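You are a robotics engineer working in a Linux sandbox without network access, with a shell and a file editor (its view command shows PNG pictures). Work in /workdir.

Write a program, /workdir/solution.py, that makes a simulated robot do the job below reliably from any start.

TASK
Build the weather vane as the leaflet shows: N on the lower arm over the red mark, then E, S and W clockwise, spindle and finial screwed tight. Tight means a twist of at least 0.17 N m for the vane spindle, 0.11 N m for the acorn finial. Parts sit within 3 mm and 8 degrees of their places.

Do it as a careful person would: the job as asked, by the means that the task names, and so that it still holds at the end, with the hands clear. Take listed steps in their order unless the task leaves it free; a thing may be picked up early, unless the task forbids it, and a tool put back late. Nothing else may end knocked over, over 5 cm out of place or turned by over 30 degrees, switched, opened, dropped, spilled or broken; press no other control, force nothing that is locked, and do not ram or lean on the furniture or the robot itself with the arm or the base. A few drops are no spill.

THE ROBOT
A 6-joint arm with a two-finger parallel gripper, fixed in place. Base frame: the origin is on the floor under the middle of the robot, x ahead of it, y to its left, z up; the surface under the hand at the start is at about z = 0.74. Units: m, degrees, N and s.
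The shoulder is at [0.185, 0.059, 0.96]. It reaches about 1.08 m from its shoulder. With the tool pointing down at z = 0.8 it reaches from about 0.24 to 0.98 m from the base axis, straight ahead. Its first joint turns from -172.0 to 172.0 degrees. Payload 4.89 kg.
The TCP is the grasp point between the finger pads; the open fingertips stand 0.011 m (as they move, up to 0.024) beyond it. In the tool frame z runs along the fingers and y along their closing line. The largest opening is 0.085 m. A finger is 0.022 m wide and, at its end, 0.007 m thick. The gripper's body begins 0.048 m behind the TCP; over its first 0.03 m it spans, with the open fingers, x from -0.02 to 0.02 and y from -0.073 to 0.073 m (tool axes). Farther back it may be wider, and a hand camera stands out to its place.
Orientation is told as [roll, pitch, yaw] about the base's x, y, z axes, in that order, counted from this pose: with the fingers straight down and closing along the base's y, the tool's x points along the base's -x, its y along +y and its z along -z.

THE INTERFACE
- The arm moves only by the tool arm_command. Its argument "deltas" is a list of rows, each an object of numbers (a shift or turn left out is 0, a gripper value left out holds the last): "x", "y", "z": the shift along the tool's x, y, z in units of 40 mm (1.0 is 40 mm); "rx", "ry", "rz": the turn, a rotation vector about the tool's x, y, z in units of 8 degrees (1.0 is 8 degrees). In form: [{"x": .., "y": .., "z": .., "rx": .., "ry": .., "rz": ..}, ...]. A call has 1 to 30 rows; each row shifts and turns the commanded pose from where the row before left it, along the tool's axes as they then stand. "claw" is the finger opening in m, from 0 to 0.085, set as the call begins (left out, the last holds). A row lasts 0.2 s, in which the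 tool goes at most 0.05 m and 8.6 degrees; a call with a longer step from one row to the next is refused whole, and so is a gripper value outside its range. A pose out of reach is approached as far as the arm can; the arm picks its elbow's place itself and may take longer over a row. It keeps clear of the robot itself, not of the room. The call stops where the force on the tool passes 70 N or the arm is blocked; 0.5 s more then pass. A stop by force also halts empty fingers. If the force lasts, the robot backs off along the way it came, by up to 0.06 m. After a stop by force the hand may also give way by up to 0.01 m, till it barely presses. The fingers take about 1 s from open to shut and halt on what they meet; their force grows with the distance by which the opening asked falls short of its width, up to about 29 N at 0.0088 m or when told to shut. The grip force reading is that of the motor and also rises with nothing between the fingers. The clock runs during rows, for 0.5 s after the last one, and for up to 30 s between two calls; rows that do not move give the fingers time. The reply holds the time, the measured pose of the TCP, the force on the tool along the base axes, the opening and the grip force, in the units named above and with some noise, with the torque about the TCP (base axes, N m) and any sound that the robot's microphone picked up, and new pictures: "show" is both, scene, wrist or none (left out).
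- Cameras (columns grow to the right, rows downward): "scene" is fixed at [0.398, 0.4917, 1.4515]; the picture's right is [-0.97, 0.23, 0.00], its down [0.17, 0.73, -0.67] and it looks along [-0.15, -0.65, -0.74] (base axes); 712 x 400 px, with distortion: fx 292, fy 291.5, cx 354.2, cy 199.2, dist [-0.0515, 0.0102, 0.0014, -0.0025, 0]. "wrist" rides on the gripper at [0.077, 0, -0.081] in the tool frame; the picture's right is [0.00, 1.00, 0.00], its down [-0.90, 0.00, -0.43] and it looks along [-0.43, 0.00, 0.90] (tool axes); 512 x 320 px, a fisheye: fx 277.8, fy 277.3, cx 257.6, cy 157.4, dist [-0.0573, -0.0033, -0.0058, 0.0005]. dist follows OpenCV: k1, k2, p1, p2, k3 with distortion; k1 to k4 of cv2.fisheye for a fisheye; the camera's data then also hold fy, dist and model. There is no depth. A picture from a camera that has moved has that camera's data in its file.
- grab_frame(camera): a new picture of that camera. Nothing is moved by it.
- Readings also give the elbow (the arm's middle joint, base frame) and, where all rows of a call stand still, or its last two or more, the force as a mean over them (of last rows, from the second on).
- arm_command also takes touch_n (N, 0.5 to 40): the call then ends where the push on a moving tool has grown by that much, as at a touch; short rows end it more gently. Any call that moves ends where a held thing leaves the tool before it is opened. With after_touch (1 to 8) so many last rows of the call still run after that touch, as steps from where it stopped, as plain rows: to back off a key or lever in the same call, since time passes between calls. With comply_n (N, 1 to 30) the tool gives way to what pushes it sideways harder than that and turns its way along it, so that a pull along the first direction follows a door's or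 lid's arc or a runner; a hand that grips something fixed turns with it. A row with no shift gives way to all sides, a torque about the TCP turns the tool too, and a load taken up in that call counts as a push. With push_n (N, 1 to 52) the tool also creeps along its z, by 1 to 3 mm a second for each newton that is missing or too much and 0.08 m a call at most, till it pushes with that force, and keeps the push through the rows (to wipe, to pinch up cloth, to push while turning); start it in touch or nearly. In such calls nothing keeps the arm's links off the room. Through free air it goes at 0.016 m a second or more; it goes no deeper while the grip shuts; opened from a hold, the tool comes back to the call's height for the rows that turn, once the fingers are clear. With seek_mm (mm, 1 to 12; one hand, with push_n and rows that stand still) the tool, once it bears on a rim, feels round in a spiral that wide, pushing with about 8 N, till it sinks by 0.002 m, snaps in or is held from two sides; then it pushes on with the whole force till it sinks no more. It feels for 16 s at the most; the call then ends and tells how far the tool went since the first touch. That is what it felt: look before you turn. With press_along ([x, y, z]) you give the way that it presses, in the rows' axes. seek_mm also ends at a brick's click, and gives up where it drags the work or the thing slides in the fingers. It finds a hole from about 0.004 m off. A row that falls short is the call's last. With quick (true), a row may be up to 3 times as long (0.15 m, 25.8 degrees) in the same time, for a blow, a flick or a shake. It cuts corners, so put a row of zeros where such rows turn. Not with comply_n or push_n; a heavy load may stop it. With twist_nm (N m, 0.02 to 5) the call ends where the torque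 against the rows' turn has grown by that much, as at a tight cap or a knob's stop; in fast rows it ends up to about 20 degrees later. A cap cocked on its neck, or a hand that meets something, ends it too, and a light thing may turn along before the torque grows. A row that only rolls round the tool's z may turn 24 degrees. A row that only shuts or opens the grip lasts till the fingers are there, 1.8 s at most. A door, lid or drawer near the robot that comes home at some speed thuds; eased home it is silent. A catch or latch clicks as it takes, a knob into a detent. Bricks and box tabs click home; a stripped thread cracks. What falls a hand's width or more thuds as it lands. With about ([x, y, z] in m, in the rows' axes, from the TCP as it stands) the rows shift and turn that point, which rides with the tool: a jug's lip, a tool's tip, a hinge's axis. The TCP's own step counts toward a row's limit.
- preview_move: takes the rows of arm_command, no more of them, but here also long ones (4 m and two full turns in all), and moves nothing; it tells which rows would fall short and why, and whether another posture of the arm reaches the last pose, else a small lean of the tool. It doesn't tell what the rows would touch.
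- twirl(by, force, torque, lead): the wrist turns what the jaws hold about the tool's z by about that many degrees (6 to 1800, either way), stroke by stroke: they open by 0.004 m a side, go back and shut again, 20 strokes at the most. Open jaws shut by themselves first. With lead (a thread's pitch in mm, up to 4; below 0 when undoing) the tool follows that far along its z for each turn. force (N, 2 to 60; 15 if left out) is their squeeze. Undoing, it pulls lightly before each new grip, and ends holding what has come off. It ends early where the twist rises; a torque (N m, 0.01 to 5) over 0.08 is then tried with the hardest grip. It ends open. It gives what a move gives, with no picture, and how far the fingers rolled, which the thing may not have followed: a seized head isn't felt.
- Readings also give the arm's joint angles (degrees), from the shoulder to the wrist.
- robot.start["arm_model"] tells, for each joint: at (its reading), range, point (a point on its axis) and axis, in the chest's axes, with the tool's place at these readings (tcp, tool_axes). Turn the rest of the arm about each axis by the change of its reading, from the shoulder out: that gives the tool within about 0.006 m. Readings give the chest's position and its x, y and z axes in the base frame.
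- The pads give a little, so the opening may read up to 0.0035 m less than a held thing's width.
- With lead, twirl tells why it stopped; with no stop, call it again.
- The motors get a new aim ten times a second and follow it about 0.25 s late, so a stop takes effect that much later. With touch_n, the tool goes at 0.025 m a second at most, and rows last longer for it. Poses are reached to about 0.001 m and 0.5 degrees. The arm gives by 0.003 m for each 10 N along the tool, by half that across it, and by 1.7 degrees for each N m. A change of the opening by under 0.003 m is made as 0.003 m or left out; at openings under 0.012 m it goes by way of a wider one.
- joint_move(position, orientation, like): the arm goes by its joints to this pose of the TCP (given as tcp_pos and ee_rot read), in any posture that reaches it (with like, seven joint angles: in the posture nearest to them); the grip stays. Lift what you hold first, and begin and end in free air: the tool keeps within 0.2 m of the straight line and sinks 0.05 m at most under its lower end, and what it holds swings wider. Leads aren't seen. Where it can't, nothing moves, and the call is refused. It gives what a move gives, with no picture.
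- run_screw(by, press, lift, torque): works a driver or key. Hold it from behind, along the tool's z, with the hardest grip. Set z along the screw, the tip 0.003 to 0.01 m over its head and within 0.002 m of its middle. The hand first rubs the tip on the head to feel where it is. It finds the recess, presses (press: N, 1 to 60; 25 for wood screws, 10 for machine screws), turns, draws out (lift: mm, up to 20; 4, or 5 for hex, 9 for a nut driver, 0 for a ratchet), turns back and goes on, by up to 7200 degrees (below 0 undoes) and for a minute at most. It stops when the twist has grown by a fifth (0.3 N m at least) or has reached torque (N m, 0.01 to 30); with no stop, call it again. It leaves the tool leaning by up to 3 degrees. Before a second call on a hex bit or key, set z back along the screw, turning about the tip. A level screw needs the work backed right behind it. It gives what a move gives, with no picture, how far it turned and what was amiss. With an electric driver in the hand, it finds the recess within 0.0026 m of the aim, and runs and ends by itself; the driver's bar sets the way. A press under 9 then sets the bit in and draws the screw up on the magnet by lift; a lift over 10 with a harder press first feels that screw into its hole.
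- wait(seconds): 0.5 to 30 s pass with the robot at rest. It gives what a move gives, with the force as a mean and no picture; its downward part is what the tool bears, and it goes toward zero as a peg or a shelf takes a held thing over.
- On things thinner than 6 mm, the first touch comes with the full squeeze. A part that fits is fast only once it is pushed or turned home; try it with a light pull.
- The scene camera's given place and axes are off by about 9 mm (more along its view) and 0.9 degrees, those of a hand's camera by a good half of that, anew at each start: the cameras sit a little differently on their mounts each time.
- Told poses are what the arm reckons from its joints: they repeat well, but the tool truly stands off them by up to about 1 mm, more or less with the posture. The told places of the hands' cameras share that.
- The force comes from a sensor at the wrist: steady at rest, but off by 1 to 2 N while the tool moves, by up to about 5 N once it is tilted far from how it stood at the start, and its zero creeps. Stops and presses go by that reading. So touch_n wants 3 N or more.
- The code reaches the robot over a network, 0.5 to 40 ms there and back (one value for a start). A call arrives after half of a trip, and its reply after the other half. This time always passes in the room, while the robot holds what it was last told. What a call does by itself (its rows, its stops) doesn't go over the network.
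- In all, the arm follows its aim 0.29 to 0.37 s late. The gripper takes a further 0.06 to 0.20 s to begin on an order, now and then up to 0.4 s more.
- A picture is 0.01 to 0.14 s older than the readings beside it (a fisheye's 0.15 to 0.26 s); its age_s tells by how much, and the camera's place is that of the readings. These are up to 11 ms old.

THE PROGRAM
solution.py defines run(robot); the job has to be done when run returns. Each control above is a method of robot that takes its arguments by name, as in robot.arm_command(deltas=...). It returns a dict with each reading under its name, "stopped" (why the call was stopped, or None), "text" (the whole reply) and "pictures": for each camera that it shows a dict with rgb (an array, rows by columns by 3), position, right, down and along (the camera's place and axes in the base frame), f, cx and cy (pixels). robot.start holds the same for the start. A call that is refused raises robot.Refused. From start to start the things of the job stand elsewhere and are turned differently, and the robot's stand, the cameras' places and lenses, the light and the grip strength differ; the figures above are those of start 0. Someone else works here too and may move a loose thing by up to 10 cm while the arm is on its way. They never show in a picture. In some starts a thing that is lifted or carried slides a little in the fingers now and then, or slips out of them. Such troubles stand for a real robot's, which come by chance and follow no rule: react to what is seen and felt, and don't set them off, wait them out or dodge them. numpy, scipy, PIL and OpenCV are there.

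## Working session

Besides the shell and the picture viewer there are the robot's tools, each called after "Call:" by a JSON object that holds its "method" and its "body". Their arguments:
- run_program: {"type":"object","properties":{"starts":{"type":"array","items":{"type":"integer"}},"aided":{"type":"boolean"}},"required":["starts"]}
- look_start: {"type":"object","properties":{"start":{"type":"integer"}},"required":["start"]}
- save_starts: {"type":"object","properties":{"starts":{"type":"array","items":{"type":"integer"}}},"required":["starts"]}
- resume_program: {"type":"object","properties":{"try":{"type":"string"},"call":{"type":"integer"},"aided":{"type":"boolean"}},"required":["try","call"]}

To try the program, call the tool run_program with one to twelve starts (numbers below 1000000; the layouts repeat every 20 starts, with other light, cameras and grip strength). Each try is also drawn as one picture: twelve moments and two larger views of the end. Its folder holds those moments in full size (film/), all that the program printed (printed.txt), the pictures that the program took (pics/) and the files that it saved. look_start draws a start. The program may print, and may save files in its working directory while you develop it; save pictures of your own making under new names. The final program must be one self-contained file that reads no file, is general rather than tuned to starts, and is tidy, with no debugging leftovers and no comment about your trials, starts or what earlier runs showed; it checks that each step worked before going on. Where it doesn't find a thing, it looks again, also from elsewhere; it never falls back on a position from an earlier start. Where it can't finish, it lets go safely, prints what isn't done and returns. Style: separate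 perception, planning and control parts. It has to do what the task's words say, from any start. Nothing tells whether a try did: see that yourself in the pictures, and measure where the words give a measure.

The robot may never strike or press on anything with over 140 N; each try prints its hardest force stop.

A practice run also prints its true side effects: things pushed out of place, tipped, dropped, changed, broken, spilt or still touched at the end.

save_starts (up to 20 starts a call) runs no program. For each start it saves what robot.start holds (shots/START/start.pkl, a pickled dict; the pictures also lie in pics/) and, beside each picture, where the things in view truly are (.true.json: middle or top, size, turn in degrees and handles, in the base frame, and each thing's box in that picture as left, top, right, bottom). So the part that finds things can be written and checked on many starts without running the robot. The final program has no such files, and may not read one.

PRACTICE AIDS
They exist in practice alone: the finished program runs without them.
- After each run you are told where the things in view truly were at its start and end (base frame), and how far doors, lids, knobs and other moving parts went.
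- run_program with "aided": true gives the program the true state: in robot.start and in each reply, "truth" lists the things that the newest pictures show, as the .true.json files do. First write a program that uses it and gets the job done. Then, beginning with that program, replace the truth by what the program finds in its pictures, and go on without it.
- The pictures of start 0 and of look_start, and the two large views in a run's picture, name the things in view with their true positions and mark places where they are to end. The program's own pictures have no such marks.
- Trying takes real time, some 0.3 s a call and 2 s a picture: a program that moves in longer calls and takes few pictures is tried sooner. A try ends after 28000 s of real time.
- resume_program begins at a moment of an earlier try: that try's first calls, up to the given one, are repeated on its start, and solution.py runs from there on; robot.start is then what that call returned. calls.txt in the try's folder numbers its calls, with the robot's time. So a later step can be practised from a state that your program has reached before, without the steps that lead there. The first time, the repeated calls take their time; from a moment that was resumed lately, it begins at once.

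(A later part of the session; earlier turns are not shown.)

Call:
{"method": "run_program", "body": {"starts": [74,75,76,77,78,79,82,83], "aided": true}}

```text
start 74: the program ran to its end; ended at 1872 s after 727 calls; force stops 0; side effects: none; picture: runs/032_start74/film.png
truly, at the start (base frame, m): vane foot middle [0.459, -0.366, 0.803], turned 50.0 degrees; iron skirt middle [0.236, -0.586, 0.751], turned -126.0 degrees; large copper ball middle [0.289, -0.695, 0.761], turned -69.0 degrees; wide brass collar middle [0.585, -0.576, 0.748], turned -37.0 degrees; compass arm middle [0.756, -0.201, 0.75], turned 41.0 degrees; compass arm middle [0.8, -0.334, 0.762], turned -113.0 degrees; iron washer middle [0.453, -0.568, 0.744], turned 98.0 degrees; small copper ball middle [0.392, -0.516, 0.754], turned 69.0 degrees; small brass ring middle [0.324, -0.593, 0.744], turned -111.0 degrees; vane arrow middle [0.512, -0.582, 0.768], turned 44.0 degrees; small brass ring middle [0.512, -0.829, 0.744], turned 84.0 degrees; east letter middle [0.706, -0.133, 0.78], turned -133.0 degrees; north letter middle [0.658, -0.184, 0.78], turned -133.0 degrees; west letter middle [0.61, -0.235, 0.78], turned -133.0 degrees; south letter middle [0.563, -0.287, 0.78], turned -133.0 degrees; vane spindle middle [0.166, -0.61, 0.794], turned -144.0 degrees
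truly, at the end (base frame, m): vane foot middle [0.459, -0.365, 0.803], turned 50.0 degrees; iron skirt middle [0.459, -0.365, 0.763], turned -73.0 degrees; large copper ball middle [0.459, -0.365, 0.795], turned -47.0 degrees; compass arm middle [0.459, -0.365, 0.842], turned -130.0 degrees; compass arm middle [0.459, -0.365, 0.85], turned -40.0 degrees; iron washer middle [0.459, -0.365, 0.852], turned 102.0 degrees; small copper ball middle [0.459, -0.365, 0.9], turned 93.0 degrees; small brass ring middle [0.459, -0.366, 0.918], turned -102.0 degrees; vane arrow middle [0.473, -0.35, 0.95], turned 49.0 degrees; small brass ring middle [0.459, -0.365, 0.95], turned 53.0 degrees; east letter middle [0.539, -0.433, 0.876], turned 140.0 degrees; north letter middle [0.527, -0.286, 0.868], turned 50.0 degrees; west letter middle [0.379, -0.297, 0.876], turned 141.0 degrees; south letter middle [0.392, -0.445, 0.868], turned 51.0 degrees; vane spindle middle [0.459, -0.365, 0.909], turned -139.0 degrees; acorn finial middle [0.459, -0.365, 0.975], turned 56.0 degrees
built 16 calls 727 pics 197 2466s; [121] The wide brass collar: the wide brass collar left the fingers. / [182] The compass arm: the acorn finial left the fingers. / [298] The spindle: the spindle left the fingers. / [454] The letter S: it would not go home. / [647] The small brass ring: the fingers shut to 0 mm, not to 20 mm. / [727] The weather vane is built.

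start 75: the program ran to its end; ended at 1875 s after 859 calls; force stops 0; side effects: none; picture: runs/032_start75/film.png
truly, at the start (base frame, m): vane foot middle [0.552, -0.276, 0.803], turned 90.0 degrees; iron skirt middle [0.322, -0.321, 0.751], turned -16.0 degrees; large copper ball middle [0.45, -0.088, 0.761], turned -164.0 degrees; wide brass collar middle [0.192, -0.37, 0.748], turned 77.0 degrees; compass arm middle [0.79, -0.116, 0.762], turned -152.0 degrees; compass arm middle [0.858, -0.147, 0.762], turned -136.0 degrees; iron washer middle [0.34, -0.223, 0.744], turned 110.0 degrees; small copper ball middle [0.31, -0.596, 0.754], turned 6.0 degrees; small brass ring middle [0.243, -0.388, 0.744], turned 146.0 degrees; vane arrow middle [0.437, -0.513, 0.78], turned 145.0 degrees; small brass ring middle [0.258, -0.473, 0.744], turned 74.0 degrees; east letter middle [0.732, 0.054, 0.78], turned -141.0 degrees; north letter middle [0.677, 0.01, 0.78], turned -141.0 degrees; west letter middle [0.623, -0.033, 0.78], turned -141.0 degrees; south letter middle [0.568, -0.077, 0.78], turned -141.0 degrees; vane spindle middle [0.21, -0.444, 0.794], turned -144.0 degrees
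truly, at the end (base frame, m): vane foot middle [0.552, -0.276, 0.803], turned 90.0 degrees; iron skirt middle [0.552, -0.275, 0.763], turned 8.0 degrees; large copper ball middle [0.552, -0.275, 0.795], turned -179.0 degrees; compass arm middle [0.552, -0.276, 0.842], turned 89.0 degrees; compass arm middle [0.552, -0.276, 0.85], turned 177.0 degrees; iron washer middle [0.552, -0.277, 0.852], turned 119.0 degrees; small copper ball middle [0.31, -0.596, 0.754], turned 6.0 degrees; small brass ring middle [0.243, -0.388, 0.744], turned 146.0 degrees; vane arrow middle [0.345, -0.405, 0.768], turned 99.0 degrees; small brass ring middle [0.258, -0.473, 0.744], turned 74.0 degrees; east letter middle [0.732, 0.054, 0.78], turned -141.0 degrees; north letter middle [0.554, -0.171, 0.868], turned 89.0 degrees; west letter middle [0.623, -0.033, 0.78], turned -141.0 degrees; south letter middle [0.58, -0.275, 0.879], turned 131.0 degrees; vane spindle middle [0.552, -0.276, 0.909], turned -119.0 degrees; acorn finial middle [0.115, -0.465, 0.752], turned -134.0 degrees
built 8 calls 859 pics 245 2328s; [154] The compass arm: the compass arm left the fingers. / [322] The spindle: it is not tight yet. / [398] The spindle: it is not tight yet. / [554] The letter N: the letter N left the fingers. / [600] The letter S: the letter S left the fingers. / [858] Stopped: the letter S was not found. / [859] Not done: fit the letter S, fit the letter E, fit the letter W, fit the small copper ball, fit the s

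start 76: the program ran to its end; ended at 938 s after 482 calls; force stops 0; side effects: wv rosette on the floor; picture: runs/032_start76/film.png
truly, at the start (base frame, m): vane foot middle [0.412, -0.352, 0.803], turned -134.0 degrees; iron skirt middle [0.625, -0.379, 0.751], turned -19.0 degrees; large copper ball middle [0.189, -0.445, 0.761], turned -109.0 degrees; wide brass collar middle [0.247, -0.382, 0.748], turned -147.0 degrees; compass arm middle [0.499, -0.237, 0.75], turned -47.0 degrees; compass arm middle [0.924, -0.133, 0.759], turned 42.0 degrees; iron washer middle [0.412, -0.187, 0.744], turned 119.0 degrees; small copper ball middle [0.337, -0.269, 0.754], turned -153.0 degrees; small brass ring middle [0.548, -0.469, 0.744], turned 132.0 degrees; vane arrow middle [0.461, -0.683, 0.768], turned -45.0 degrees; small brass ring middle [0.427, -0.532, 0.744], turned 132.0 degrees; east letter middle [0.667, -0.021, 0.78], turned -114.0 degrees; north letter middle [0.639, -0.086, 0.78], turned -114.0 degrees; west letter middle [0.611, -0.15, 0.78], turned -114.0 degrees; south letter middle [0.583, -0.214, 0.78], turned -114.0 degrees; vane spindle middle [0.348, -0.66, 0.794], turned -97.0 degrees
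truly, at the end (base frame, m): vane foot middle [0.412, -0.352, 0.803], turned -134.0 degrees; iron skirt middle [0.412, -0.351, 0.763], turned -33.0 degrees; large copper ball middle [0.411, -0.351, 0.795], turned -76.0 degrees; compass arm middle [0.412, -0.352, 0.842], turned -134.0 degrees; compass arm middle [0.412, -0.352, 0.85], turned -44.0 degrees; small copper ball middle [0.19, -0.481, 0.754], turned 162.0 degrees; small brass ring middle [0.64, -0.419, 0.744], turned 132.0 degrees; vane arrow middle [0.461, -0.683, 0.768], turned -45.0 degrees; small brass ring middle [0.427, -0.532, 0.744], turned 132.0 degrees; east letter middle [0.667, -0.021, 0.78], turned -114.0 degrees; north letter middle [0.639, -0.086, 0.78], turned -114.0 degrees; west letter middle [0.611, -0.15, 0.78], turned -114.0 degrees; south letter middle [0.583, -0.214, 0.78], turned -114.0 degrees; vane spindle middle [0.348, -0.66, 0.794], turned -97.0 degrees; acorn finial middle [0.25, -0.57, 0.752], turned -175.0 degrees
built 5 calls 482 pics 179 1209s; [91] The iron skirt: the iron skirt left the fingers. / [213] The compass arm: the compass arm left the fingers. / [285] The iron washer: the iron washer cannot be reached. / [297] The iron washer: the iron washer cannot be reached. / [309] The iron washer: the iron washer cannot be reached. / [385] The iron washer: the iron washer cannot be reached. / [397] The iron washer: the iron washer cannot

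start 77: the program ran to its end; ended at 1722 s after 671 calls; force stops 0; side effects: none; picture: runs/032_start77/film.png
truly, at the start (base frame, m): vane foot middle [0.411, -0.413, 0.803], turned -136.0 degrees; iron skirt middle [0.15, -0.659, 0.751], turned -46.0 degrees; large copper ball middle [0.259, -0.565, 0.761], turned -84.0 degrees; wide brass collar middle [0.336, -0.534, 0.748], turned -122.0 degrees; compass arm middle [0.64, -0.132, 0.75], turned -136.0 degrees; compass arm middle [0.801, -0.371, 0.762], turned -129.0 degrees; iron washer middle [0.51, -0.483, 0.744], turned 39.0 degrees; small copper ball middle [0.59, -0.521, 0.754], turned -10.0 degrees; small brass ring middle [0.294, -0.656, 0.744], turned 133.0 degrees; vane arrow middle [0.359, -0.728, 0.78], turned -150.0 degrees; small brass ring middle [0.461, -0.509, 0.744], turned 63.0 degrees; east letter middle [0.747, -0.173, 0.78], turned -134.0 degrees; north letter middle [0.698, -0.224, 0.78], turned -134.0 degrees; west letter middle [0.65, -0.274, 0.78], turned -134.0 degrees; south letter middle [0.602, -0.325, 0.78], turned -134.0 degrees; vane spindle middle [0.213, -0.71, 0.794], turned -168.0 degrees
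truly, at the end (base frame, m): vane foot middle [0.411, -0.413, 0.803], turned -136.0 degrees; iron skirt middle [0.411, -0.412, 0.763], turned -13.0 degrees; large copper ball middle [0.412, -0.413, 0.795], turned -50.0 degrees; wide brass collar middle [0.411, -0.413, 0.823], turned -106.0 degrees; compass arm middle [0.411, -0.413, 0.842], turned 44.0 degrees; compass arm middle [0.411, -0.413, 0.85], turned 134.0 degrees; iron washer middle [0.411, -0.413, 0.852], turned 22.0 degrees; small copper ball middle [0.411, -0.413, 0.9], turned -21.0 degrees; small brass ring middle [0.41, -0.413, 0.918], turned 138.0 degrees; vane arrow middle [0.396, -0.427, 0.95], turned -136.0 degrees; small brass ring middle [0.411, -0.413, 0.95], turned 0.0 degrees; east letter middle [0.338, -0.337, 0.876], turned -46.0 degrees; north letter middle [0.336, -0.486, 0.868], turned -136.0 degrees; west letter middle [0.483, -0.488, 0.876], turned -46.0 degrees; south letter middle [0.486, -0.339, 0.868], turned -136.0 degrees; vane spindle middle [0.411, -0.413, 0.909], turned -171.0 degrees
built 16 calls 671 pics 171 2277s; [488] The vane arrow: the vane arrow left the fingers. / [511] The vane arrow: the vane arrow left the fingers. / [671] The weather vane is built.

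start 78: the program ran to its end; ended at 1873 s after 696 calls; force stops 0; side effects: none; picture: runs/032_start78/film.png
truly, at the start (base frame, m): vane foot middle [0.439, -0.398, 0.803], turned -31.0 degrees; iron skirt middle [0.351, -0.296, 0.751], turned -163.0 degrees; large copper ball middle [0.236, -0.694, 0.761], turned 117.0 degrees; wide brass collar middle [0.171, -0.534, 0.748], turned 98.0 degrees; compass arm middle [0.67, -0.236, 0.75], turned -143.0 degrees; compass arm middle [0.681, -0.352, 0.76], turned 37.0 degrees; iron washer middle [0.513, -0.543, 0.744], turned -87.0 degrees; small copper ball middle [0.524, -0.706, 0.754], turned 81.0 degrees; small brass ring middle [0.289, -0.382, 0.744], turned 0.0 degrees; vane arrow middle [0.326, -0.534, 0.768], turned 132.0 degrees; small brass ring middle [0.116, -0.572, 0.744], turned 113.0 degrees; east letter middle [0.575, -0.062, 0.78], turned -135.0 degrees; north letter middle [0.525, -0.111, 0.78], turned -135.0 degrees; west letter middle [0.475, -0.161, 0.78], turned -135.0 degrees; south letter middle [0.425, -0.21, 0.78], turned -135.0 degrees; vane spindle middle [0.253, -0.622, 0.794], turned -124.0 degrees
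truly, at the end (base frame, m): vane foot middle [0.438, -0.398, 0.803], turned -31.0 degrees; iron skirt middle [0.438, -0.399, 0.763], turned -157.0 degrees; large copper ball middle [0.439, -0.398, 0.795], turned 129.0 degrees; compass arm middle [0.438, -0.399, 0.85], turned 59.0 degrees; compass arm middle [0.438, -0.399, 0.842], turned -31.0 degrees; iron washer middle [0.438, -0.398, 0.852], turned -104.0 degrees; small copper ball middle [0.438, -0.398, 0.9], turned 124.0 degrees; small brass ring middle [0.438, -0.398, 0.918], turned 25.0 degrees; vane arrow middle [0.456, -0.41, 0.95], turned -33.0 degrees; small brass ring middle [0.438, -0.398, 0.95], turned -126.0 degrees; east letter middle [0.385, -0.488, 0.876], turned 59.0 degrees; north letter middle [0.529, -0.452, 0.868], turned -31.0 degrees; west letter middle [0.493, -0.308, 0.876], turned 59.0 degrees; south letter middle [0.348, -0.345, 0.868], turned -30.0 degrees; vane spindle middle [0.438, -0.398, 0.909], turned -121.0 degrees; acorn finial middle [0.438, -0.398, 0.975], turned -137.0 degrees
built 16 calls 696 pics 181 2351s; [157] The compass arm: the vane arrow left the fingers. / [578] The small brass ring: the small brass ring left the fingers. / [696] The weather vane is built.

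start 79: the program ran to its end; ended at 1876 s after 762 calls; force stops 0; side effects: none; picture: runs/032_start79/film.png
truly, at the start (base frame, m): vane foot middle [0.349, -0.337, 0.803], turned 136.0 degrees; iron skirt middle [0.288, -0.468, 0.751], turned 48.0 degrees; large copper ball middle [0.506, -0.392, 0.761], turned -180.0 degrees; wide brass collar middle [0.42, -0.538, 0.748], turned -141.0 degrees; compass arm middle [0.491, -0.077, 0.75], turned 49.0 degrees; compass arm middle [0.839, -0.219, 0.75], turned -134.0 degrees; iron washer middle [0.191, -0.524, 0.744], turned 71.0 degrees; small copper ball middle [0.152, -0.456, 0.754], turned -38.0 degrees; small brass ring middle [0.374, -0.737, 0.744], turned 92.0 degrees; vane arrow middle [0.28, -0.713, 0.768], turned 137.0 degrees; small brass ring middle [0.221, -0.744, 0.744], turned -87.0 degrees; east letter middle [0.644, -0.038, 0.78], turned -115.0 degrees; north letter middle [0.614, -0.102, 0.78], turned -115.0 degrees; west letter middle [0.584, -0.165, 0.78], turned -115.0 degrees; south letter middle [0.555, -0.229, 0.78], turned -115.0 degrees; vane spindle middle [0.123, -0.53, 0.794], turned -122.0 degrees
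truly, at the end (base frame, m): vane foot middle [0.347, -0.338, 0.803], turned 135.0 degrees; iron skirt middle [0.346, -0.338, 0.763], turned 61.0 degrees; large copper ball middle [0.347, -0.338, 0.795], turned 162.0 degrees; compass arm middle [0.347, -0.338, 0.842], turned -44.0 degrees; compass arm middle [0.347, -0.338, 0.85], turned 45.0 degrees; iron washer middle [0.347, -0.338, 0.852], turned 114.0 degrees; small copper ball middle [0.346, -0.338, 0.9], turned -6.0 degrees; small brass ring middle [0.347, -0.338, 0.918], turned 137.0 degrees; vane arrow middle [0.332, -0.323, 0.95], turned 135.0 degrees; small brass ring middle [0.347, -0.338, 0.95], turned -53.0 degrees; east letter middle [0.421, -0.263, 0.876], turned -134.0 degrees; north letter middle [0.272, -0.265, 0.868], turned 136.0 degrees; west letter middle [0.273, -0.413, 0.876], turned 44.0 degrees; south letter middle [0.422, -0.41, 0.868], turned 136.0 degrees; vane spindle middle [0.347, -0.338, 0.909], turned -126.0 degrees; acorn finial middle [0.347, -0.338, 0.975], turned 180.0 degrees
built 16 calls 762 pics 199 2471s; [93] The iron skirt: the iron skirt left the fingers. / [155] The compass arm: the compass arm is no longer where it was. / [179] The compass arm: the compass arm left the fingers. / [538] The letter W: the letter W left the fingers. / [762] The weather vane is built.

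start 82: the program ran to its end; ended at 1467 s after 544 calls; force stops 0; side effects: none; picture: runs/032_start82/film.png
truly, at the start (base frame, m): vane foot middle [0.614, -0.424, 0.803], turned 56.0 degrees; iron skirt middle [0.501, -0.356, 0.751], turned 155.0 degrees; large copper ball middle [0.425, -0.437, 0.761], turned 104.0 degrees; wide brass collar middle [0.305, -0.401, 0.748], turned 39.0 degrees; compass arm middle [0.55, -0.13, 0.755], turned 41.0 degrees; compass arm middle [0.818, -0.249, 0.762], turned -162.0 degrees; iron washer middle [0.226, -0.581, 0.744], turned 107.0 degrees; small copper ball middle [0.41, -0.318, 0.754], turned -148.0 degrees; small brass ring middle [0.515, -0.743, 0.744], turned -22.0 degrees; vane arrow middle [0.596, -0.741, 0.768], turned -38.0 degrees; small brass ring middle [0.504, -0.185, 0.744], turned -35.0 degrees; east letter middle [0.686, -0.099, 0.78], turned -137.0 degrees; north letter middle [0.635, -0.147, 0.78], turned -137.0 degrees; west letter middle [0.583, -0.195, 0.78], turned -137.0 degrees; south letter middle [0.532, -0.243, 0.78], turned -137.0 degrees; vane spindle middle [0.334, -0.695, 0.794], turned -158.0 degrees
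truly, at the end (base frame, m): vane foot middle [0.614, -0.424, 0.803], turned 56.0 degrees; iron skirt middle [0.614, -0.424, 0.763], turned 162.0 degrees; large copper ball middle [0.614, -0.423, 0.795], turned 120.0 degrees; compass arm middle [0.614, -0.424, 0.85], turned -34.0 degrees; compass arm middle [0.614, -0.424, 0.842], turned 56.0 degrees; iron washer middle [0.614, -0.423, 0.852], turned 149.0 degrees; small copper ball middle [0.614, -0.424, 0.9], turned -143.0 degrees; small brass ring middle [0.614, -0.424, 0.95], turned -40.0 degrees; vane arrow middle [0.626, -0.407, 0.95], turned 56.0 degrees; small brass ring middle [0.614, -0.424, 0.918], turned -66.0 degrees; east letter middle [0.701, -0.483, 0.876], turned 146.0 degrees; north letter middle [0.672, -0.337, 0.868], turned 56.0 degrees; west letter middle [0.528, -0.365, 0.876], turned 146.0 degrees; south letter middle [0.556, -0.511, 0.868], turned 56.0 degrees; vane spindle middle [0.614, -0.424, 0.909], turned -151.0 degrees; acorn finial middle [0.614, -0.424, 0.975], turned 25.0 degrees
built 16 calls 544 pics 158 1851s; [146] The compass arm: the compass arm left the fingers. / [349] The letter E: the letter E left the fingers. / [426] The small brass ring: the small brass ring left the fingers. / [544] The weather vane is built.

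start 83: the program ran to its end; ended at 1965 s after 716 calls; force stops 1, the hardest at 78 N; side effects: none; picture: runs/032_start83/film.png
truly, at the start (base frame, m): vane foot middle [0.666, -0.38, 0.803], turned -46.0 degrees; iron skirt middle [0.517, -0.23, 0.751], turned -21.0 degrees; large copper ball middle [0.351, -0.54, 0.761], turned 103.0 degrees; wide brass collar middle [0.244, -0.649, 0.748], turned 169.0 degrees; compass arm middle [0.811, -0.144, 0.75], turned 21.0 degrees; compass arm middle [0.887, -0.239, 0.76], turned 60.0 degrees; iron washer middle [0.442, -0.423, 0.744], turned 50.0 degrees; small copper ball middle [0.444, -0.339, 0.754], turned -49.0 degrees; small brass ring middle [0.473, -0.287, 0.744], turned -54.0 degrees; vane arrow middle [0.466, -0.689, 0.768], turned -51.0 degrees; small brass ring middle [0.619, -0.514, 0.744], turned -110.0 degrees; east letter middle [0.765, -0.03, 0.78], turned -148.0 degrees; north letter middle [0.706, -0.067, 0.78], turned -148.0 degrees; west letter middle [0.647, -0.105, 0.78], turned -148.0 degrees; south letter middle [0.587, -0.142, 0.78], turned -148.0 degrees; vane spindle middle [0.33, -0.673, 0.794], turned -133.0 degrees
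truly, at the end (base frame, m): vane foot middle [0.666, -0.38, 0.803], turned -46.0 degrees; iron skirt middle [0.667, -0.38, 0.763], turned -24.0 degrees; large copper ball middle [0.667, -0.381, 0.795], turned 132.0 degrees; compass arm middle [0.666, -0.38, 0.85], turned 44.0 degrees; compass arm middle [0.667, -0.38, 0.842], turned -46.0 degrees; iron washer middle [0.666, -0.38, 0.852], turned 67.0 degrees; small copper ball middle [0.666, -0.38, 0.9], turned 91.0 degrees; small brass ring middle [0.667, -0.38, 0.918], turned -64.0 degrees; vane arrow middle [0.681, -0.395, 0.95], turned -45.0 degrees; small brass ring middle [0.666, -0.38, 0.95], turned -124.0 degrees; east letter middle [0.591, -0.453, 0.876], turned 44.0 degrees; north letter middle [0.74, -0.455, 0.868], turned -46.0 degrees; west letter middle [0.742, -0.307, 0.876], turned 44.0 degrees; south letter middle [0.593, -0.305, 0.868], turned -46.0 degrees; vane spindle middle [0.666, -0.38, 0.909], turned 73.0 degrees; acorn finial middle [0.666, -0.38, 0.975], turned 26.0 degrees
built 16 calls 716 pics 202 2419s; [76] The iron skirt: the iron skirt is no longer where it was. / [252] The spindle: a move stopped: stopped in row 4: the force on the tool passed its limit at 78 N (the readings are from after the stop); the commanded pose is now the measured one. / [475] The small copper ball: the small copper ball left the fingers. / [602] The vane arrow: the vane arrow left the fingers. / [716] The weather van
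```

```bash
cd /workdir; wc -l src/*; cat dev/lg.sh; grep -n "PRINT\|INJECT" runs/032_start76/log.txt | cut -c1-200 | head -60
```

```text
   111 src/a_base.py
   270 src/b_kit.py
    29 src/c_camera.py
   243 src/d_see.py
   308 src/e_find.py
   139 src/f_bench.py
   417 src/g_plan.py
   146 src/h_hand.py
   172 src/i_scout.py
   424 src/j_job.py
  2259 total
#!/bin/bash
# lg.sh run from to : compact log
awk -v a=${2:-0} -v b=${3:-99999} '$1>=a && $1<=b' /workdir/runs/$1/log.txt | grep -v -E "^ *[0-9]+ +[0-9]+ +(update|examine|move_to_vane .*=> M|\. arm_command \{'touch_n)" | sed -E 's/ +/ /g; s/\([0-9.]+s\)//; s/; the commanded pose.*//; s/arm_command //; s/stopped in row [0-9]+: //' | cut -c1-${4:-190}
46:  89    195     INJECT DROP iron skirt [0.411, -0.3509, 0.8675]
48:  91    198 PRINT The iron skirt: the iron skirt left the fingers.
134: 213    465 PRINT The compass arm: the compass arm left the fingers.
192: 285    603 PRINT The iron washer: the iron washer cannot be reached.
202: 297    622 PRINT The iron washer: the iron washer cannot be reached.
212: 309    641 PRINT The iron washer: the iron washer cannot be reached.
257: 385    786 PRINT The iron washer: the iron washer cannot be reached.
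267: 397    804 PRINT The iron washer: the iron washer cannot be reached.
277: 409    823 PRINT The iron washer: the iron washer cannot be reached.
287: 421    842 PRINT The iron washer: the iron washer cannot be reached.
297: 433    860 PRINT The iron washer: the iron washer cannot be reached.
307: 445    879 PRINT The iron washer: the iron washer cannot be reached.
317: 457    898 PRINT The iron washer: the iron washer cannot be reached.
327: 469    916 PRINT The iron washer: the iron washer cannot be reached.
337: 481    935 PRINT The iron washer: the iron washer cannot be reached.
338: 481    935 PRINT Stopped: the iron washer could not be fitted.
340: 482    938 PRINT Not done: fit the iron washer, fit the spindle, fit the letter N, fit the letter S, fit the letter E, fit the letter W, fit the small copper ball, fit the small brass ring, fit t
```

```bash
cd /workdir; cat src/j_job*
```

```text
# ======================================================================================================================
# The job
# ======================================================================================================================

class Builder:
    """Builds the vane step by step, checks each step and tries again where one went wrong."""
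    ATTEMPTS = 12

    def __init__(self, robot):
        self.hand, self.bench = Hand(robot), Bench()
        self.planner = Planner(Kinematics(robot.start))
        self.scout = Scout(self.hand, self.planner, self.bench)
        self.tight, self.done, self.straight = [], [], {}

    def build(self):
        try:
            self.scout.get_bearings()
        except Trouble as trouble:
            print(f"Looking over the table: {trouble}.")
            self.scout.get_bearings()
        for step in STEPS:
            self.persist(step)
            self.done.append(step)
            for play in STRAIGHTEN_AFTER.get(step.kind, ()):
                self.straight[play.kind] = self.straighten(play)

    def left_to_do(self):
        return [f"fit the {step.kind.name}" for step in STEPS if step not in self.done] \
            + [f"set the {kind.name} straight" for kind, straight in self.straight.items() if not straight]

    def persist(self, step):
        for attempt in range(self.ATTEMPTS):
            try:
                if attempt:
                    self.recover(step)
                return self.complete(step)
            except Lost:
                raise
            except Trouble as trouble:
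                print(f"The {step.kind.name}: {trouble}.")
        raise Trouble(f"the {step.kind.name} could not be fitted")

    def complete(self, step):
        if step not in self.bench.built:
            self.add(step)
        seen = self.on_vane(step)
        if not seen:
            self.bench.built.remove(step)
            raise Trouble("it is not on the vane")
        if seen.pose.p[2] - step.thing(self.bench.foot).pose.p[2] > 3 * MM:
            self.reseat(step, seen)
            raise Trouble("it sat too high")
        if step.tight and step not in self.tight:
            self.tighten(step)

    def add(self, step):
        if step.kind is ARM:
            self.clear_the_way(step)
        thing, move = self.prepare(step)
        self.pick(thing, move.grasp)
        self.insert(step, move)
        self.bench.built.append(step)
        if step.tight:
            self.screw(step)
        self.let_go(move.grasp.opening)

    def on_vane(self, step):
        """The part as it is found on the vane, or None. The iron washer does not show on the iron arms: it is felt."""
        if step.kind is not WASHER:
            return self.scout.inspect(step) or self.scout.inspect(step, 40)
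        hand, washer = self.hand, step.thing(self.bench.foot)
        grasp = next(self.planner.clear_grasps(washer, self.space_without(step)), None)
        if not grasp:
            raise Trouble("there is no room to feel for it")
        self.scout.go(grasp.hover, grasp.width + 0.018)
        hand.feel(grasp.tool.raised(2 * MM), 5)
        found = abs(hand.close() - grasp.width) < 4 * MM
        self.let_go(grasp.width + 0.018)
        return washer if found else None

    def space_without(self, step):
        bench = self.bench
        return Space(self.planner.arm, bench.fixed + bench.loose + bench.vane([s for s in bench.built if s != step]))

    def recover(self, step):
        """Gets the hand empty and clear, and looks for what it may have lost."""
        hand, bench = self.hand, self.bench
        if hand.load:
            return self.put_back()
        point = hand.pose.p
        self.let_go(hand.opening + 0.01)
        if step.kind in bench.missing() and step not in bench.built \
                and np.linalg.norm((point - step.thing(bench.foot).pose.p)[:2]) < 0.05 and self.on_vane(step):
            bench.built.append(step)
        else:
            self.scout.look_around(point)

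    def finish(self):
        """Leaves the hand empty and high above the table."""
        for action in (self.put_back, self.scout.rise):
            try:
                action()
            except Trouble as trouble:
                print(f"While clearing the hand: {trouble}.")

    # Finding a part and making it ready.

    def find(self, kind):
        """The part of a kind that lies nearest to the foot, freshly examined."""
        bench, searches = self.bench, self.searches()
        for _ in range(14):
            guess = bench.nearest(kind, bench.foot.p)
            if guess:
                thing = self.scout.examine(guess)
                if thing:
                    return thing
                if kind in bench.missing():
                    self.scout.look_around(guess.middle)
            elif next(searches, "none left") == "none left":
                break
        raise Lost(f"the {kind.name} was not found")

    def searches(self):
        """Ever more thorough searches for a missing part, also under the long ones."""
        yield self.scout.look_around(self.bench.foot.p, self.scout.SLANTED_VIEWS)
        yield self.scout.look_around(self.bench.foot.p)
        yield self.scout.survey()
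        for cover in [thing for thing in self.bench.loose if thing.kind in (ARROW, ARM)]:
            cover = self.scout.examine(cover) if cover in self.bench.loose else None
            if cover:
                self.set_aside(cover)
                yield self.scout.look_around(cover.middle)
        yield self.scout.survey((), 0.26, 50)
        yield self.scout.survey((), 0.26, -50)

    def move_to_vane(self, thing, step, space):
        """Screws go on with the hand upright, and only a fallen letter goes on straight from lying."""
        if thing.kind in LETTERS:
            slide, most_tilt = 0.0, 50.0
        elif thing.pose.lean > 35:
            return None
        else:
            slide, most_tilt = (0.0, 1.0) if step.tight else (max(0.0, step.entry - step.seat - 20) * MM, 35.0)
        return self.planner.move(thing, step.goals(self.bench.foot), space, slide, most_tilt)

    def prepare(self, step):
        """Finds the part and a move that takes it to the vane; stands it up or frees it first if need be."""
        for _ in range(5):
            thing = self.find(step.kind)
            move = self.move_to_vane(thing, step, self.scout.space())
            if move:
                return thing, move
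            self.set_aside(thing)
        raise Trouble("no way to take it was found")

    def set_aside(self, thing, depth=0):
        """Puts a part on open table, as upright as it can get; what is in the way of that is set aside instead."""
        bench, planner, space = self.bench, self.planner, self.scout.space()
        rests = (0, *sorted(rest for rest in thing.kind.rests + thing.kind.tips if 0 < rest < thing.rest), thing.rest)
        for rest in dict.fromkeys(thing.kind.rests if thing.kind in LETTERS and thing.rest == 0 else rests):
            spots = planner.free_spots(thing, rest, bench)
            move = planner.move(thing, spots, space) or planner.move(thing, spots, space, 9 * MM, 58.0)
            if move:
                self.pick(thing, move.grasp)
                return self.put_down(move)
        covered = any(other in bench.loose for other in space.without(thing).lying_on(thing))
        move = None if covered else planner.drag(thing, space, bench.table)
        if move:
            return self.drag(thing, move)
        blockers = planner.blockers(thing, space, bench.loose)
        if not blockers or depth > 1:
            raise NoWay(f"the {thing.kind.name} cannot be reached")
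        blocker = self.scout.examine(blockers[0])
        if blocker:
            self.set_aside(blocker, depth + 1)

    def clear_the_way(self, step):
        """Sets aside the later parts that the vane's arms would keep the hand from."""
        bench = self.bench
        for later in STEPS[STEPS.index(step) + 1:]:
            space = Space(self.planner.arm, bench.vane(STEPS[:STEPS.index(later)]))
            for thing in [t for t in bench.loose if t.kind is later.kind and t.kind is not ARM]:
                if np.linalg.norm(thing.middle - bench.foot.p) > 0.2 + thing.kind.radius:
                    continue
                if self.move_to_vane(thing, later, space) if thing.kind in LETTERS else \
                        self.planner.easy_to_take(thing, space):
                    continue
                thing = self.scout.examine(thing)
                if thing:
                    with suppress(NoWay):
                        self.set_aside(thing)

    # Handling.

    def pick(self, thing, grasp):
        """Takes a part and lifts it clear."""
        hand = self.hand
        self.take(thing, grasp)
        space, cloud = self.scout.space(), hand.carried.cloud
        lift = next((h for h in np.arange(0.02, 0.14, 0.01) if space.distance(cloud + UP * h) > 0.01), 0.03)
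        hand.follow([self.planner.arm.drawn_in(hand.pose.raised(lift))], 6 * MM)

    def drag(self, thing, move):
        """Takes a part and draws it out level; where it catches, it is left."""
        hand, grasp = self.hand, move.grasp
        self.take(thing, grasp)
        lifted = hand.pose.raised(self.planner.DRAG_HEIGHT)
        try:
            if not hand.follow([lifted, lifted.shifted((move.goal.p - thing.pose.p) * (1, 1, 0))], 5 * MM, touch_n=4):
                raise Trouble(f"the {thing.kind.name} caught on something")
        except Trouble:
            hand.open(grasp.opening)
            way_out = self.planner.exit(hand.pose, grasp.opening, self.scout.space(), 0.035, True)
            hand.follow([way_out] if way_out else [lifted, grasp.hover], 0.01)
            raise
        self.set_down(move)

    def take(self, thing, grasp):
        """Takes hold of a loose part after a last look from close by."""
        self.scout.go(grasp.hover, grasp.opening)
        shift = self.bench.last_look(thing, self.scout.snap())
        if shift is None:
            raise Trouble(f"the {thing.kind.name} is no longer where it was")
        self.take_hold(replace(grasp, tool=shift * grasp.tool))
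        self.bench.loose.remove(thing)

    def take_hold(self, grasp):
        """Comes in on a part by feel and shuts the fingers on it; failing that, the hand goes back."""
        hand, tool = self.hand, grasp.tool
        try:
            near = tool.shifted(unit(grasp.hover.p - tool.p) * 0.022)
            if not (hand.follow([near], 0.015, touch_n=6) and hand.feel(tool, 5)) and hand.pose.gap(tool)[0] > 2 * MM:
                raise Trouble("the fingers met something on their way down")
            hand.settle(tool)
            hand.shut(grasp.width, grasp.load, grasp.width if grasp.loose else 5 * MM)
        except Trouble:
            self.planner.failed.append(tool)
            hand.open(grasp.opening)
            hand.follow([grasp.hover], 0.01)
            raise

    def put_down(self, move):
        self.scout.go(move.grasp.tool_for(move.goal).raised(0.035))
        self.set_down(move)

    def set_down(self, move):
        """Lowers the held part onto the table or into the rack, and lets go."""
        kind, tool = move.grasp.load.kind, move.grasp.tool_for(move.goal)
        if kind in LETTERS and move.goal.lean < 20:
            self.lower(tool, 15 * MM)
        else:
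            self.hand.feel(tool.raised(move.short or -4 * MM), 3.5)
        self.bench.loose.append(Thing(kind, move.goal))
        self.let_go(move.grasp.opening)

    def put_back(self):
        """Puts down whatever the hand holds, on the nearest free spot."""
        hand = self.hand
        if hand.load:
            thing, space = hand.carried, self.scout.space()
            grasp = Grasp(hand.pose, hand.load, hand.opening, hand.opening + 0.018, 0.0)
            for rest in sorted(thing.kind.rests, key=lambda rest: rest != thing.rest):
                for goal in self.planner.free_spots(thing, rest, self.bench):
                    for _, short in self.planner.release(grasp, goal, space, 0.015, 60.0):
                        return self.put_down(Move(grasp, goal, short))
            raise Trouble(f"there is no place to put the {thing.kind.name} down")

    def let_go(self, opening):
        hand = self.hand
        hand.open(opening)
        away = hand.pose.shifted(-0.02 * hand.pose.R[:, 2])
        hand.follow([away, self.planner.arm.drawn_in(away.raised(0.03))], 0.012)
        space = self.scout.space()
        rise = next((h for h in np.arange(0, 0.12, 0.02) if space.room(hand.pose.raised(h), MAX_OPENING) > 0.02), 0.0)
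        if rise:
            hand.follow([self.planner.arm.drawn_in(hand.pose.raised(rise))], 0.02)

    # Fitting.

    def insert(self, step, move):
        """Brings the held part over its post or socket and lowers it; a screw only as far as its thread."""
        on_foot = self.bench.foot.inverse() * move.grasp.tool_for(move.goal)
        depth = (step.entry - step.seat) * MM
        for _ in range(3):
            seated = self.line_up(on_foot, depth + 0.025)
            if self.set_on_thread(seated.raised(depth)) if step.tight else self.lower(seated, depth, move.short):
                return
            self.hand.follow([self.hand.pose.raised(seated.p[2] + depth + 0.025 - self.hand.pose.p[2])], 0.01)
        raise Trouble("it would not go home")

    def line_up(self, on_foot, height):
        """Hovers over the seat until a picture shows the foot where it is reckoned; gives the hand's seated pose."""
        for _ in range(4):
            foot = self.bench.foot
            self.scout.go((foot * on_foot).raised(height))
            if not self.bench.track_foot([self.scout.snap()]):
                self.scout.relocate_foot()
            elif self.bench.foot.gap(foot)[0] < 3 * MM:
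                return self.bench.foot * on_foot
        raise Trouble("the foot could not be made out")

    def lower(self, seated, depth, short=0.0):
        """Lowers the held part by feel, seeking its way where it catches; tells whether it went home.

        A part that has slid in the fingers bears on its seat early: that much is allowed once seeking gains nothing."""
        hand = self.hand
        hand.arrive(seated.raised(depth + 5 * MM))
        for _ in range(8):
            hand.descend(seated.p[2] + short - 1.5 * MM)
            caught = hand.pose.p[2]
            if caught - seated.p[2] < short + 3.5 * MM:
                return True
            hand.seek()
            sunk, height = caught - hand.pose.p[2], hand.pose.p[2] - seated.p[2]
            if sunk < 1.5 * MM or (sunk > depth - 2 * MM > 10 * MM):
                return height < short + 9 * MM
        return False

    def set_on_thread(self, entry):
        hand = self.hand
        hand.arrive(entry.raised(5 * MM))
        if hand.descend(entry.p[2] - 5 * MM):
            return False
        return hand.pose.p[2] < entry.p[2] - 0.5 * MM or hand.seek()

    def reseat(self, step, seen):
        """Takes hold of a part that sits too high on the vane, and works it down."""
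        seat = step.thing(self.bench.foot).pose
        move = self.planner.rework(seen, seat, self.space_without(step), 1.0 if step.tight else 50.0)
        if not move:
            raise Trouble("it sits too high, out of the fingers' reach")
        self.scout.go(move.grasp.hover, move.grasp.opening)
        self.take_hold(move.grasp)
        try:
            if step.tight:
                self.screw(step)
            else:
                self.hand.seek()
        finally:
            self.let_go(move.grasp.opening)

    def screw(self, step):
        """Runs a screw part down until the twist rises. The pads may also slip on it, which is not felt."""
        for _ in range(4):
            stop = self.hand.twirl(900, 1.6 * step.tight, 1.25)
            if stop:
                if "torque asked for" in stop:
                    self.tight.append(step)
                return

    def tighten(self, step):
        """Turns a screw part on until the twist is well above what is asked, or is all that the pads can give."""
        twists = []
        for _ in range(3):
            twists = sorted(twists + self.wrench(step))[-3:]
            if np.mean(twists) > 1.5 * step.tight:
                break
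        if np.mean(twists) < 1.2 * step.tight:
            raise Trouble("it is not tight yet")
        self.tight.append(step)

    def wrench(self, step):
        """Takes a screw part by its thickest girth and turns it in small steps; gives the twist felt at each."""
        hand, axis = self.hand, self.bench.foot.p
        grasp = self.planner.wrench(step.thing(self.bench.foot), self.scout.space())
        if not grasp:
            raise Trouble("there is no room to tighten it")
        self.scout.go(grasp.tool.shifted(-0.07 * grasp.tool.R[:, 2]), grasp.opening)
        try:
            hand.feel(grasp.tool, 5)
            hand.settle(grasp.tool)
            zero, twists = hand.resting_twist(axis), []
            hand.shut(grasp.width)
            while len(twists) < 6 or (len(twists) < 12 and np.mean(twists[-3:]) < 1.7 * step.tight):
                hand.pivot(-4.3, axis)
                twists.append(hand.twist(axis) - zero)
            return twists
        finally:
            hand.open(grasp.opening)
            hand.follow([hand.pose.shifted(-0.07 * hand.pose.R[:, 2])], 0.012)

    def straighten(self, play):
        """Screwing drags the arms round on their square and swings the arrow; tells whether they are set straight."""
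        for _ in range(7):
            try:
                step = next((s for s in STEPS if s.kind is play.kind and self.turn_of(s) > play.allowed), None)
                if not step:
                    return True
                self.pinch(step, play)
            except Trouble as trouble:
                print(f"Setting the {play.kind.name} straight: {trouble}.")
        return False

    def turn_of(self, step):
        seen = self.scout.inspect(step) or self.scout.inspect(step, 40)
        return abs(wrap(seen.pose.yaw - step.thing(self.bench.foot).pose.yaw)) if seen else np.inf

    def pinch(self, step, play):
        """Closes the fingers where a part should lie, which brings it there."""
        hand, poses = self.hand, self.planner.aligner(play, step.thing(self.bench.foot).pose, self.scout.space())
        if not poses:
            raise Trouble("there is no room for the fingers")
        tool, hover = poses
        self.scout.go(hover, MAX_OPENING)
        try:
            if hand.feel(tool, 4):
                hand.settle(tool)
                hand.open(play.opening * MM)
        finally:
            hand.open(MAX_OPENING)
            hand.follow([hover], 0.012)


def run(robot):
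    builder = Builder(robot)
    try:
        builder.build()
    except Trouble as trouble:
        print(f"Stopped: {trouble}.")
    builder.finish()
    left = builder.left_to_do()
    print(f"Not done: {', '.join(left)}." if left else "The weather vane is built.")
```

```bash
cd /workdir; dev/lg.sh 032_start76 200 310 220; ls runs/032_start76 runs/032_start76/pics | head -30
```

```text
 202 446 found compass arm@[498, -237, 10]y-47l0<err[-0.6, 0.0, -0.0] y-47 l0>
 202 446 pick compass arm@[498, -237, 10]y-47l0<err[-0.6, 0.0, -0.0] y-47 l0> G(P[498.4, -237.0, 765.3]y132.8l180 w22/40 c0.0)
 204 450 last_look compass arm@[498, -237, 10]y-47l0<err[-0.6, 0.0, -0.0] y-47 l0> pic204 => P[0.3, -0.0, 0.0]y-0.0l0 
 206 454 feel P[498.6, -237.2, 765.3]y132.8l180 5 => True P[499.2, -237.3, 765.2]y133.0l180[0.6, -0.7, -0.3] 
 211 459 . {'claw': 0.0} [0.4992, -0.2374, 0.7651] w 0.022 F [-0.4, -0.5, 1.0] 
 212 461 insert compass arm M(G(P[498.4, -237.0, 765.3]y132.8l180 w22/40 c0.0) -> P[411.5, -351.7, 831.8]y-134.4l0 s0)
 213 465 . {} [0.4466, -0.3134, 0.913] w 0.0 F [0.8, -0.8, -0.1] the held thing left the tool
 213 465 PRINT The compass arm: the compass arm left the fingers.
 213 465 recover compass arm
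 214 467 . {'claw': 0.01} [0.4465, -0.3135, 0.913] w 0.0099 F [0.7, -0.9, -0.4] heard: thud, thud
 215 469 look_around [0.447, -0.313, 0.913]
 221 478 found compass arm@[521, -312, 10]y86l0<err[-0.3, -0.3, -0.0] y-94 l0>
 221 478 search_plate iron washer [pic217 pic219 pic221] => [] 
 221 478 complete compass arm
 221 478 clear_the_way compass arm
 225 489 found compass arm@[521, -312, 10]y86l0<err[-0.2, 0.1, -0.0] y-94 l0>
 225 489 search_plate iron washer [pic223 pic225] => [] 
 225 489 pick compass arm@[521, -312, 10]y86l0<err[-0.2, 0.1, -0.0] y-94 l0> G(P[520.8, -311.9, 765.3]y86.0l180 w22/40 c0.7)
 227 495 last_look compass arm@[521, -312, 10]y86l0<err[-0.2, 0.1, -0.0] y-94 l0> pic227 => P[0.3, -0.2, 0.0]y-0.0l0 
 229 500 feel P[521.0, -312.2, 765.3]y86.0l180 5 => True P[520.8, -311.6, 766.0]y86.3l180[0.5, -1.2, 0.0] 
 234 504 . {'claw': 0.0} [0.52, -0.3122, 0.7648] w 0.022 F [0.9, -0.9, 0.0] 
 235 507 insert compass arm M(G(P[520.8, -311.9, 765.3]y86.0l180 w22/40 c0.7) -> P[411.5, -351.7, 831.8]y45.6l0 s0)
 237 511 track_foot [pic237] => True [foot@[412, -352, 62]y-134l0<err[-0.2, 0.2, -0.7] y-134 l0>] 
 239 515 feel P[411.9, -352.1, 855.6]y45.5l180 4 => False P[411.1, -351.9, 870.8]y45.5l180[0.3, -1.0, -3.6] 
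 240 521 . {'push_n': 6, 'seek_mm': 4} [0.4116, -0.3515, 0.8569] w 0.022 F [0.3, -1.0, -3.7] the tool went since the first touch: [0.0005, 0.0003, 0.0] | it sank and bears again, or is held from two sides
 241 522 feel P[411.6, -351.5, 855.6]y45.5l180 4 => True P[411.7, -351.6, 856.9]y45.5l180[0.3, -0.7, -0.6] 
 247 532 track_foot [pic245 pic247] => True [foot@[412, -352, 62]y-134l0<err[-0.1, 0.1, -0.7] y-134 l0>] 
 247 532 seen_on_vane compass arm [pic245 pic247] => compass arm@[412, -352, 102]y-134l0<err[0.0, 0.3, -0.3] y-134 l0> 
 247 532 on_vane compass arm => compass arm@[412, -352, 102]y-134l0<err[0.0, 0.3, -0.3] y-134 l0> 
 247 532 complete compass arm
 247 532 clear_the_way compass arm
 251 542 found compass arm@[924, -134, 19]y42l5<err[0.4, -0.9, -0.2] y42 l5>
 251 542 found iron washer@[1150, 73, 4]y-0l0<err[171.2, 564.4, 740.0] y-117 l0>
 251 542 pick compass arm@[924, -134, 19]y42l5<err[0.4, -0.9, -0.2] y42 l5> G(P[924.1, -134.3, 774.2]y-137.7l180 w22/40 c0.2)
 253 545 last_look compass arm@[924, -134, 19]y42l5<err[0.4, -0.9, -0.2] y42 l5> pic253 => P[0.2, -0.1, 0.0]y0.0l0 
 255 550 feel P[924.3, -134.3, 774.2]y-137.7l180 5 => True P[924.5, -135.1, 774.1]y-137.7l180[0.5, -1.4, 0.0] 
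 259 553 . {'claw': 0.0} [0.9244, -0.1348, 0.7741] w 0.022 F [0.9, -0.6, 0.2] 
 260 555 insert compass arm M(G(P[924.1, -134.3, 774.2]y-137.7l180 w22/40 c0.2) -> P[411.9, -351.9, 839.8]y-44.3l0 s3)
 263 566 track_foot [pic263] => True [foot@[412, -352, 62]y-134l0<err[-0.1, 0.4, -0.7] y-134 l0>] 
 267 571 feel P[410.4, -350.0, 866.6]y135.9l175 4 => True P[410.2, -350.6, 866.1]y135.9l175[-0.2, -0.4, -3.7] 
 273 583 track_foot [pic271 pic273] => True [foot@[411, -352, 62]y-134l0<err[-0.5, -0.2, -0.7] y-134 l0>] 
 273 583 seen_on_vane compass arm [pic271 pic273] => compass arm@[412, -352, 110]y-44l0<err[-0.0, 0.0, -0.0] y-44 l0> 
 273 583 on_vane compass arm => compass arm@[412, -352, 110]y-44l0<err[-0.0, 0.0, -0.0] y-44 l0> 
 273 583 complete iron washer
 277 592 search_plate iron washer [pic275 pic277] => [] 
 277 592 look_around [1.15, 0.073, 0.744]
 281 598 found iron washer@[1237, -17, 4]y1l0<err[257.6, 474.3, 740.0] y-117 l0>
 285 603 found iron washer@[1235, -14, 4]y2l0<err[256.0, 476.6, 740.0] y-117 l0>
 285 603 move_to_vane iron washer@[1235, -14, 4]y2l0<err[256.0, 476.6, 740.0] y-117 l0> iron washer => None 
 285 603 set_aside iron washer@[1235, -14, 4]y2l0<err[256.0, 476.6, 740.0] y-117 l0>
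 285 603 PRINT The iron washer: the iron washer cannot be reached.
 285 603 recover iron washer
 287 607 look_around [1.053, -0.03, 0.964]
 293 616 complete iron washer
 297 622 found iron washer@[1231, -10, 4]y3l0<err[252.0, 480.9, 740.0] y-117 l0>
 297 622 move_to_vane iron washer@[1231, -10, 4]y3l0<err[252.0, 480.9, 740.0] y-117 l0> iron washer => None 
 297 622 set_aside iron washer@[1231, -10, 4]y3l0<err[252.0, 480.9, 740.0] y-117 l0>
 297 622 PRINT The iron washer: the iron washer cannot be reached.
 297 622 recover iron washer
 299 626 look_around [1.051, -0.029, 0.963]
 305 635 complete iron washer
 309 641 found iron washer@[1229, -8, 4]y4l0<err[249.7, 482.6, 740.0] y-117 l0>
 309 641 move_to_vane iron washer@[1229, -8, 4]y4l0<err[249.7, 482.6, 740.0] y-117 l0> iron washer => None 
 309 641 set_aside iron washer@[1229, -8, 4]y4l0<err[249.7, 482.6, 740.0] y-117 l0>
 309 641 PRINT The iron washer: the iron washer cannot be reached.
 309 641 recover iron washer
runs/032_start76:
calls.txt
film
film.png
log.pkl
log.txt
pics
printed.txt
solution.py

runs/032_start76/pics:
000_scene.json
000_scene.png
000_wrist.json
000_wrist.png
003_wrist.json
003_wrist.png
006_wrist.json
006_wrist.png
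008_wrist.json
008_wrist.png
011_wrist.json
011_wrist.png
013_wrist.json
013_wrist.png
016_wrist.json
016_wrist.png
018_wrist.json
018_wrist.png
022_wrist.json
```

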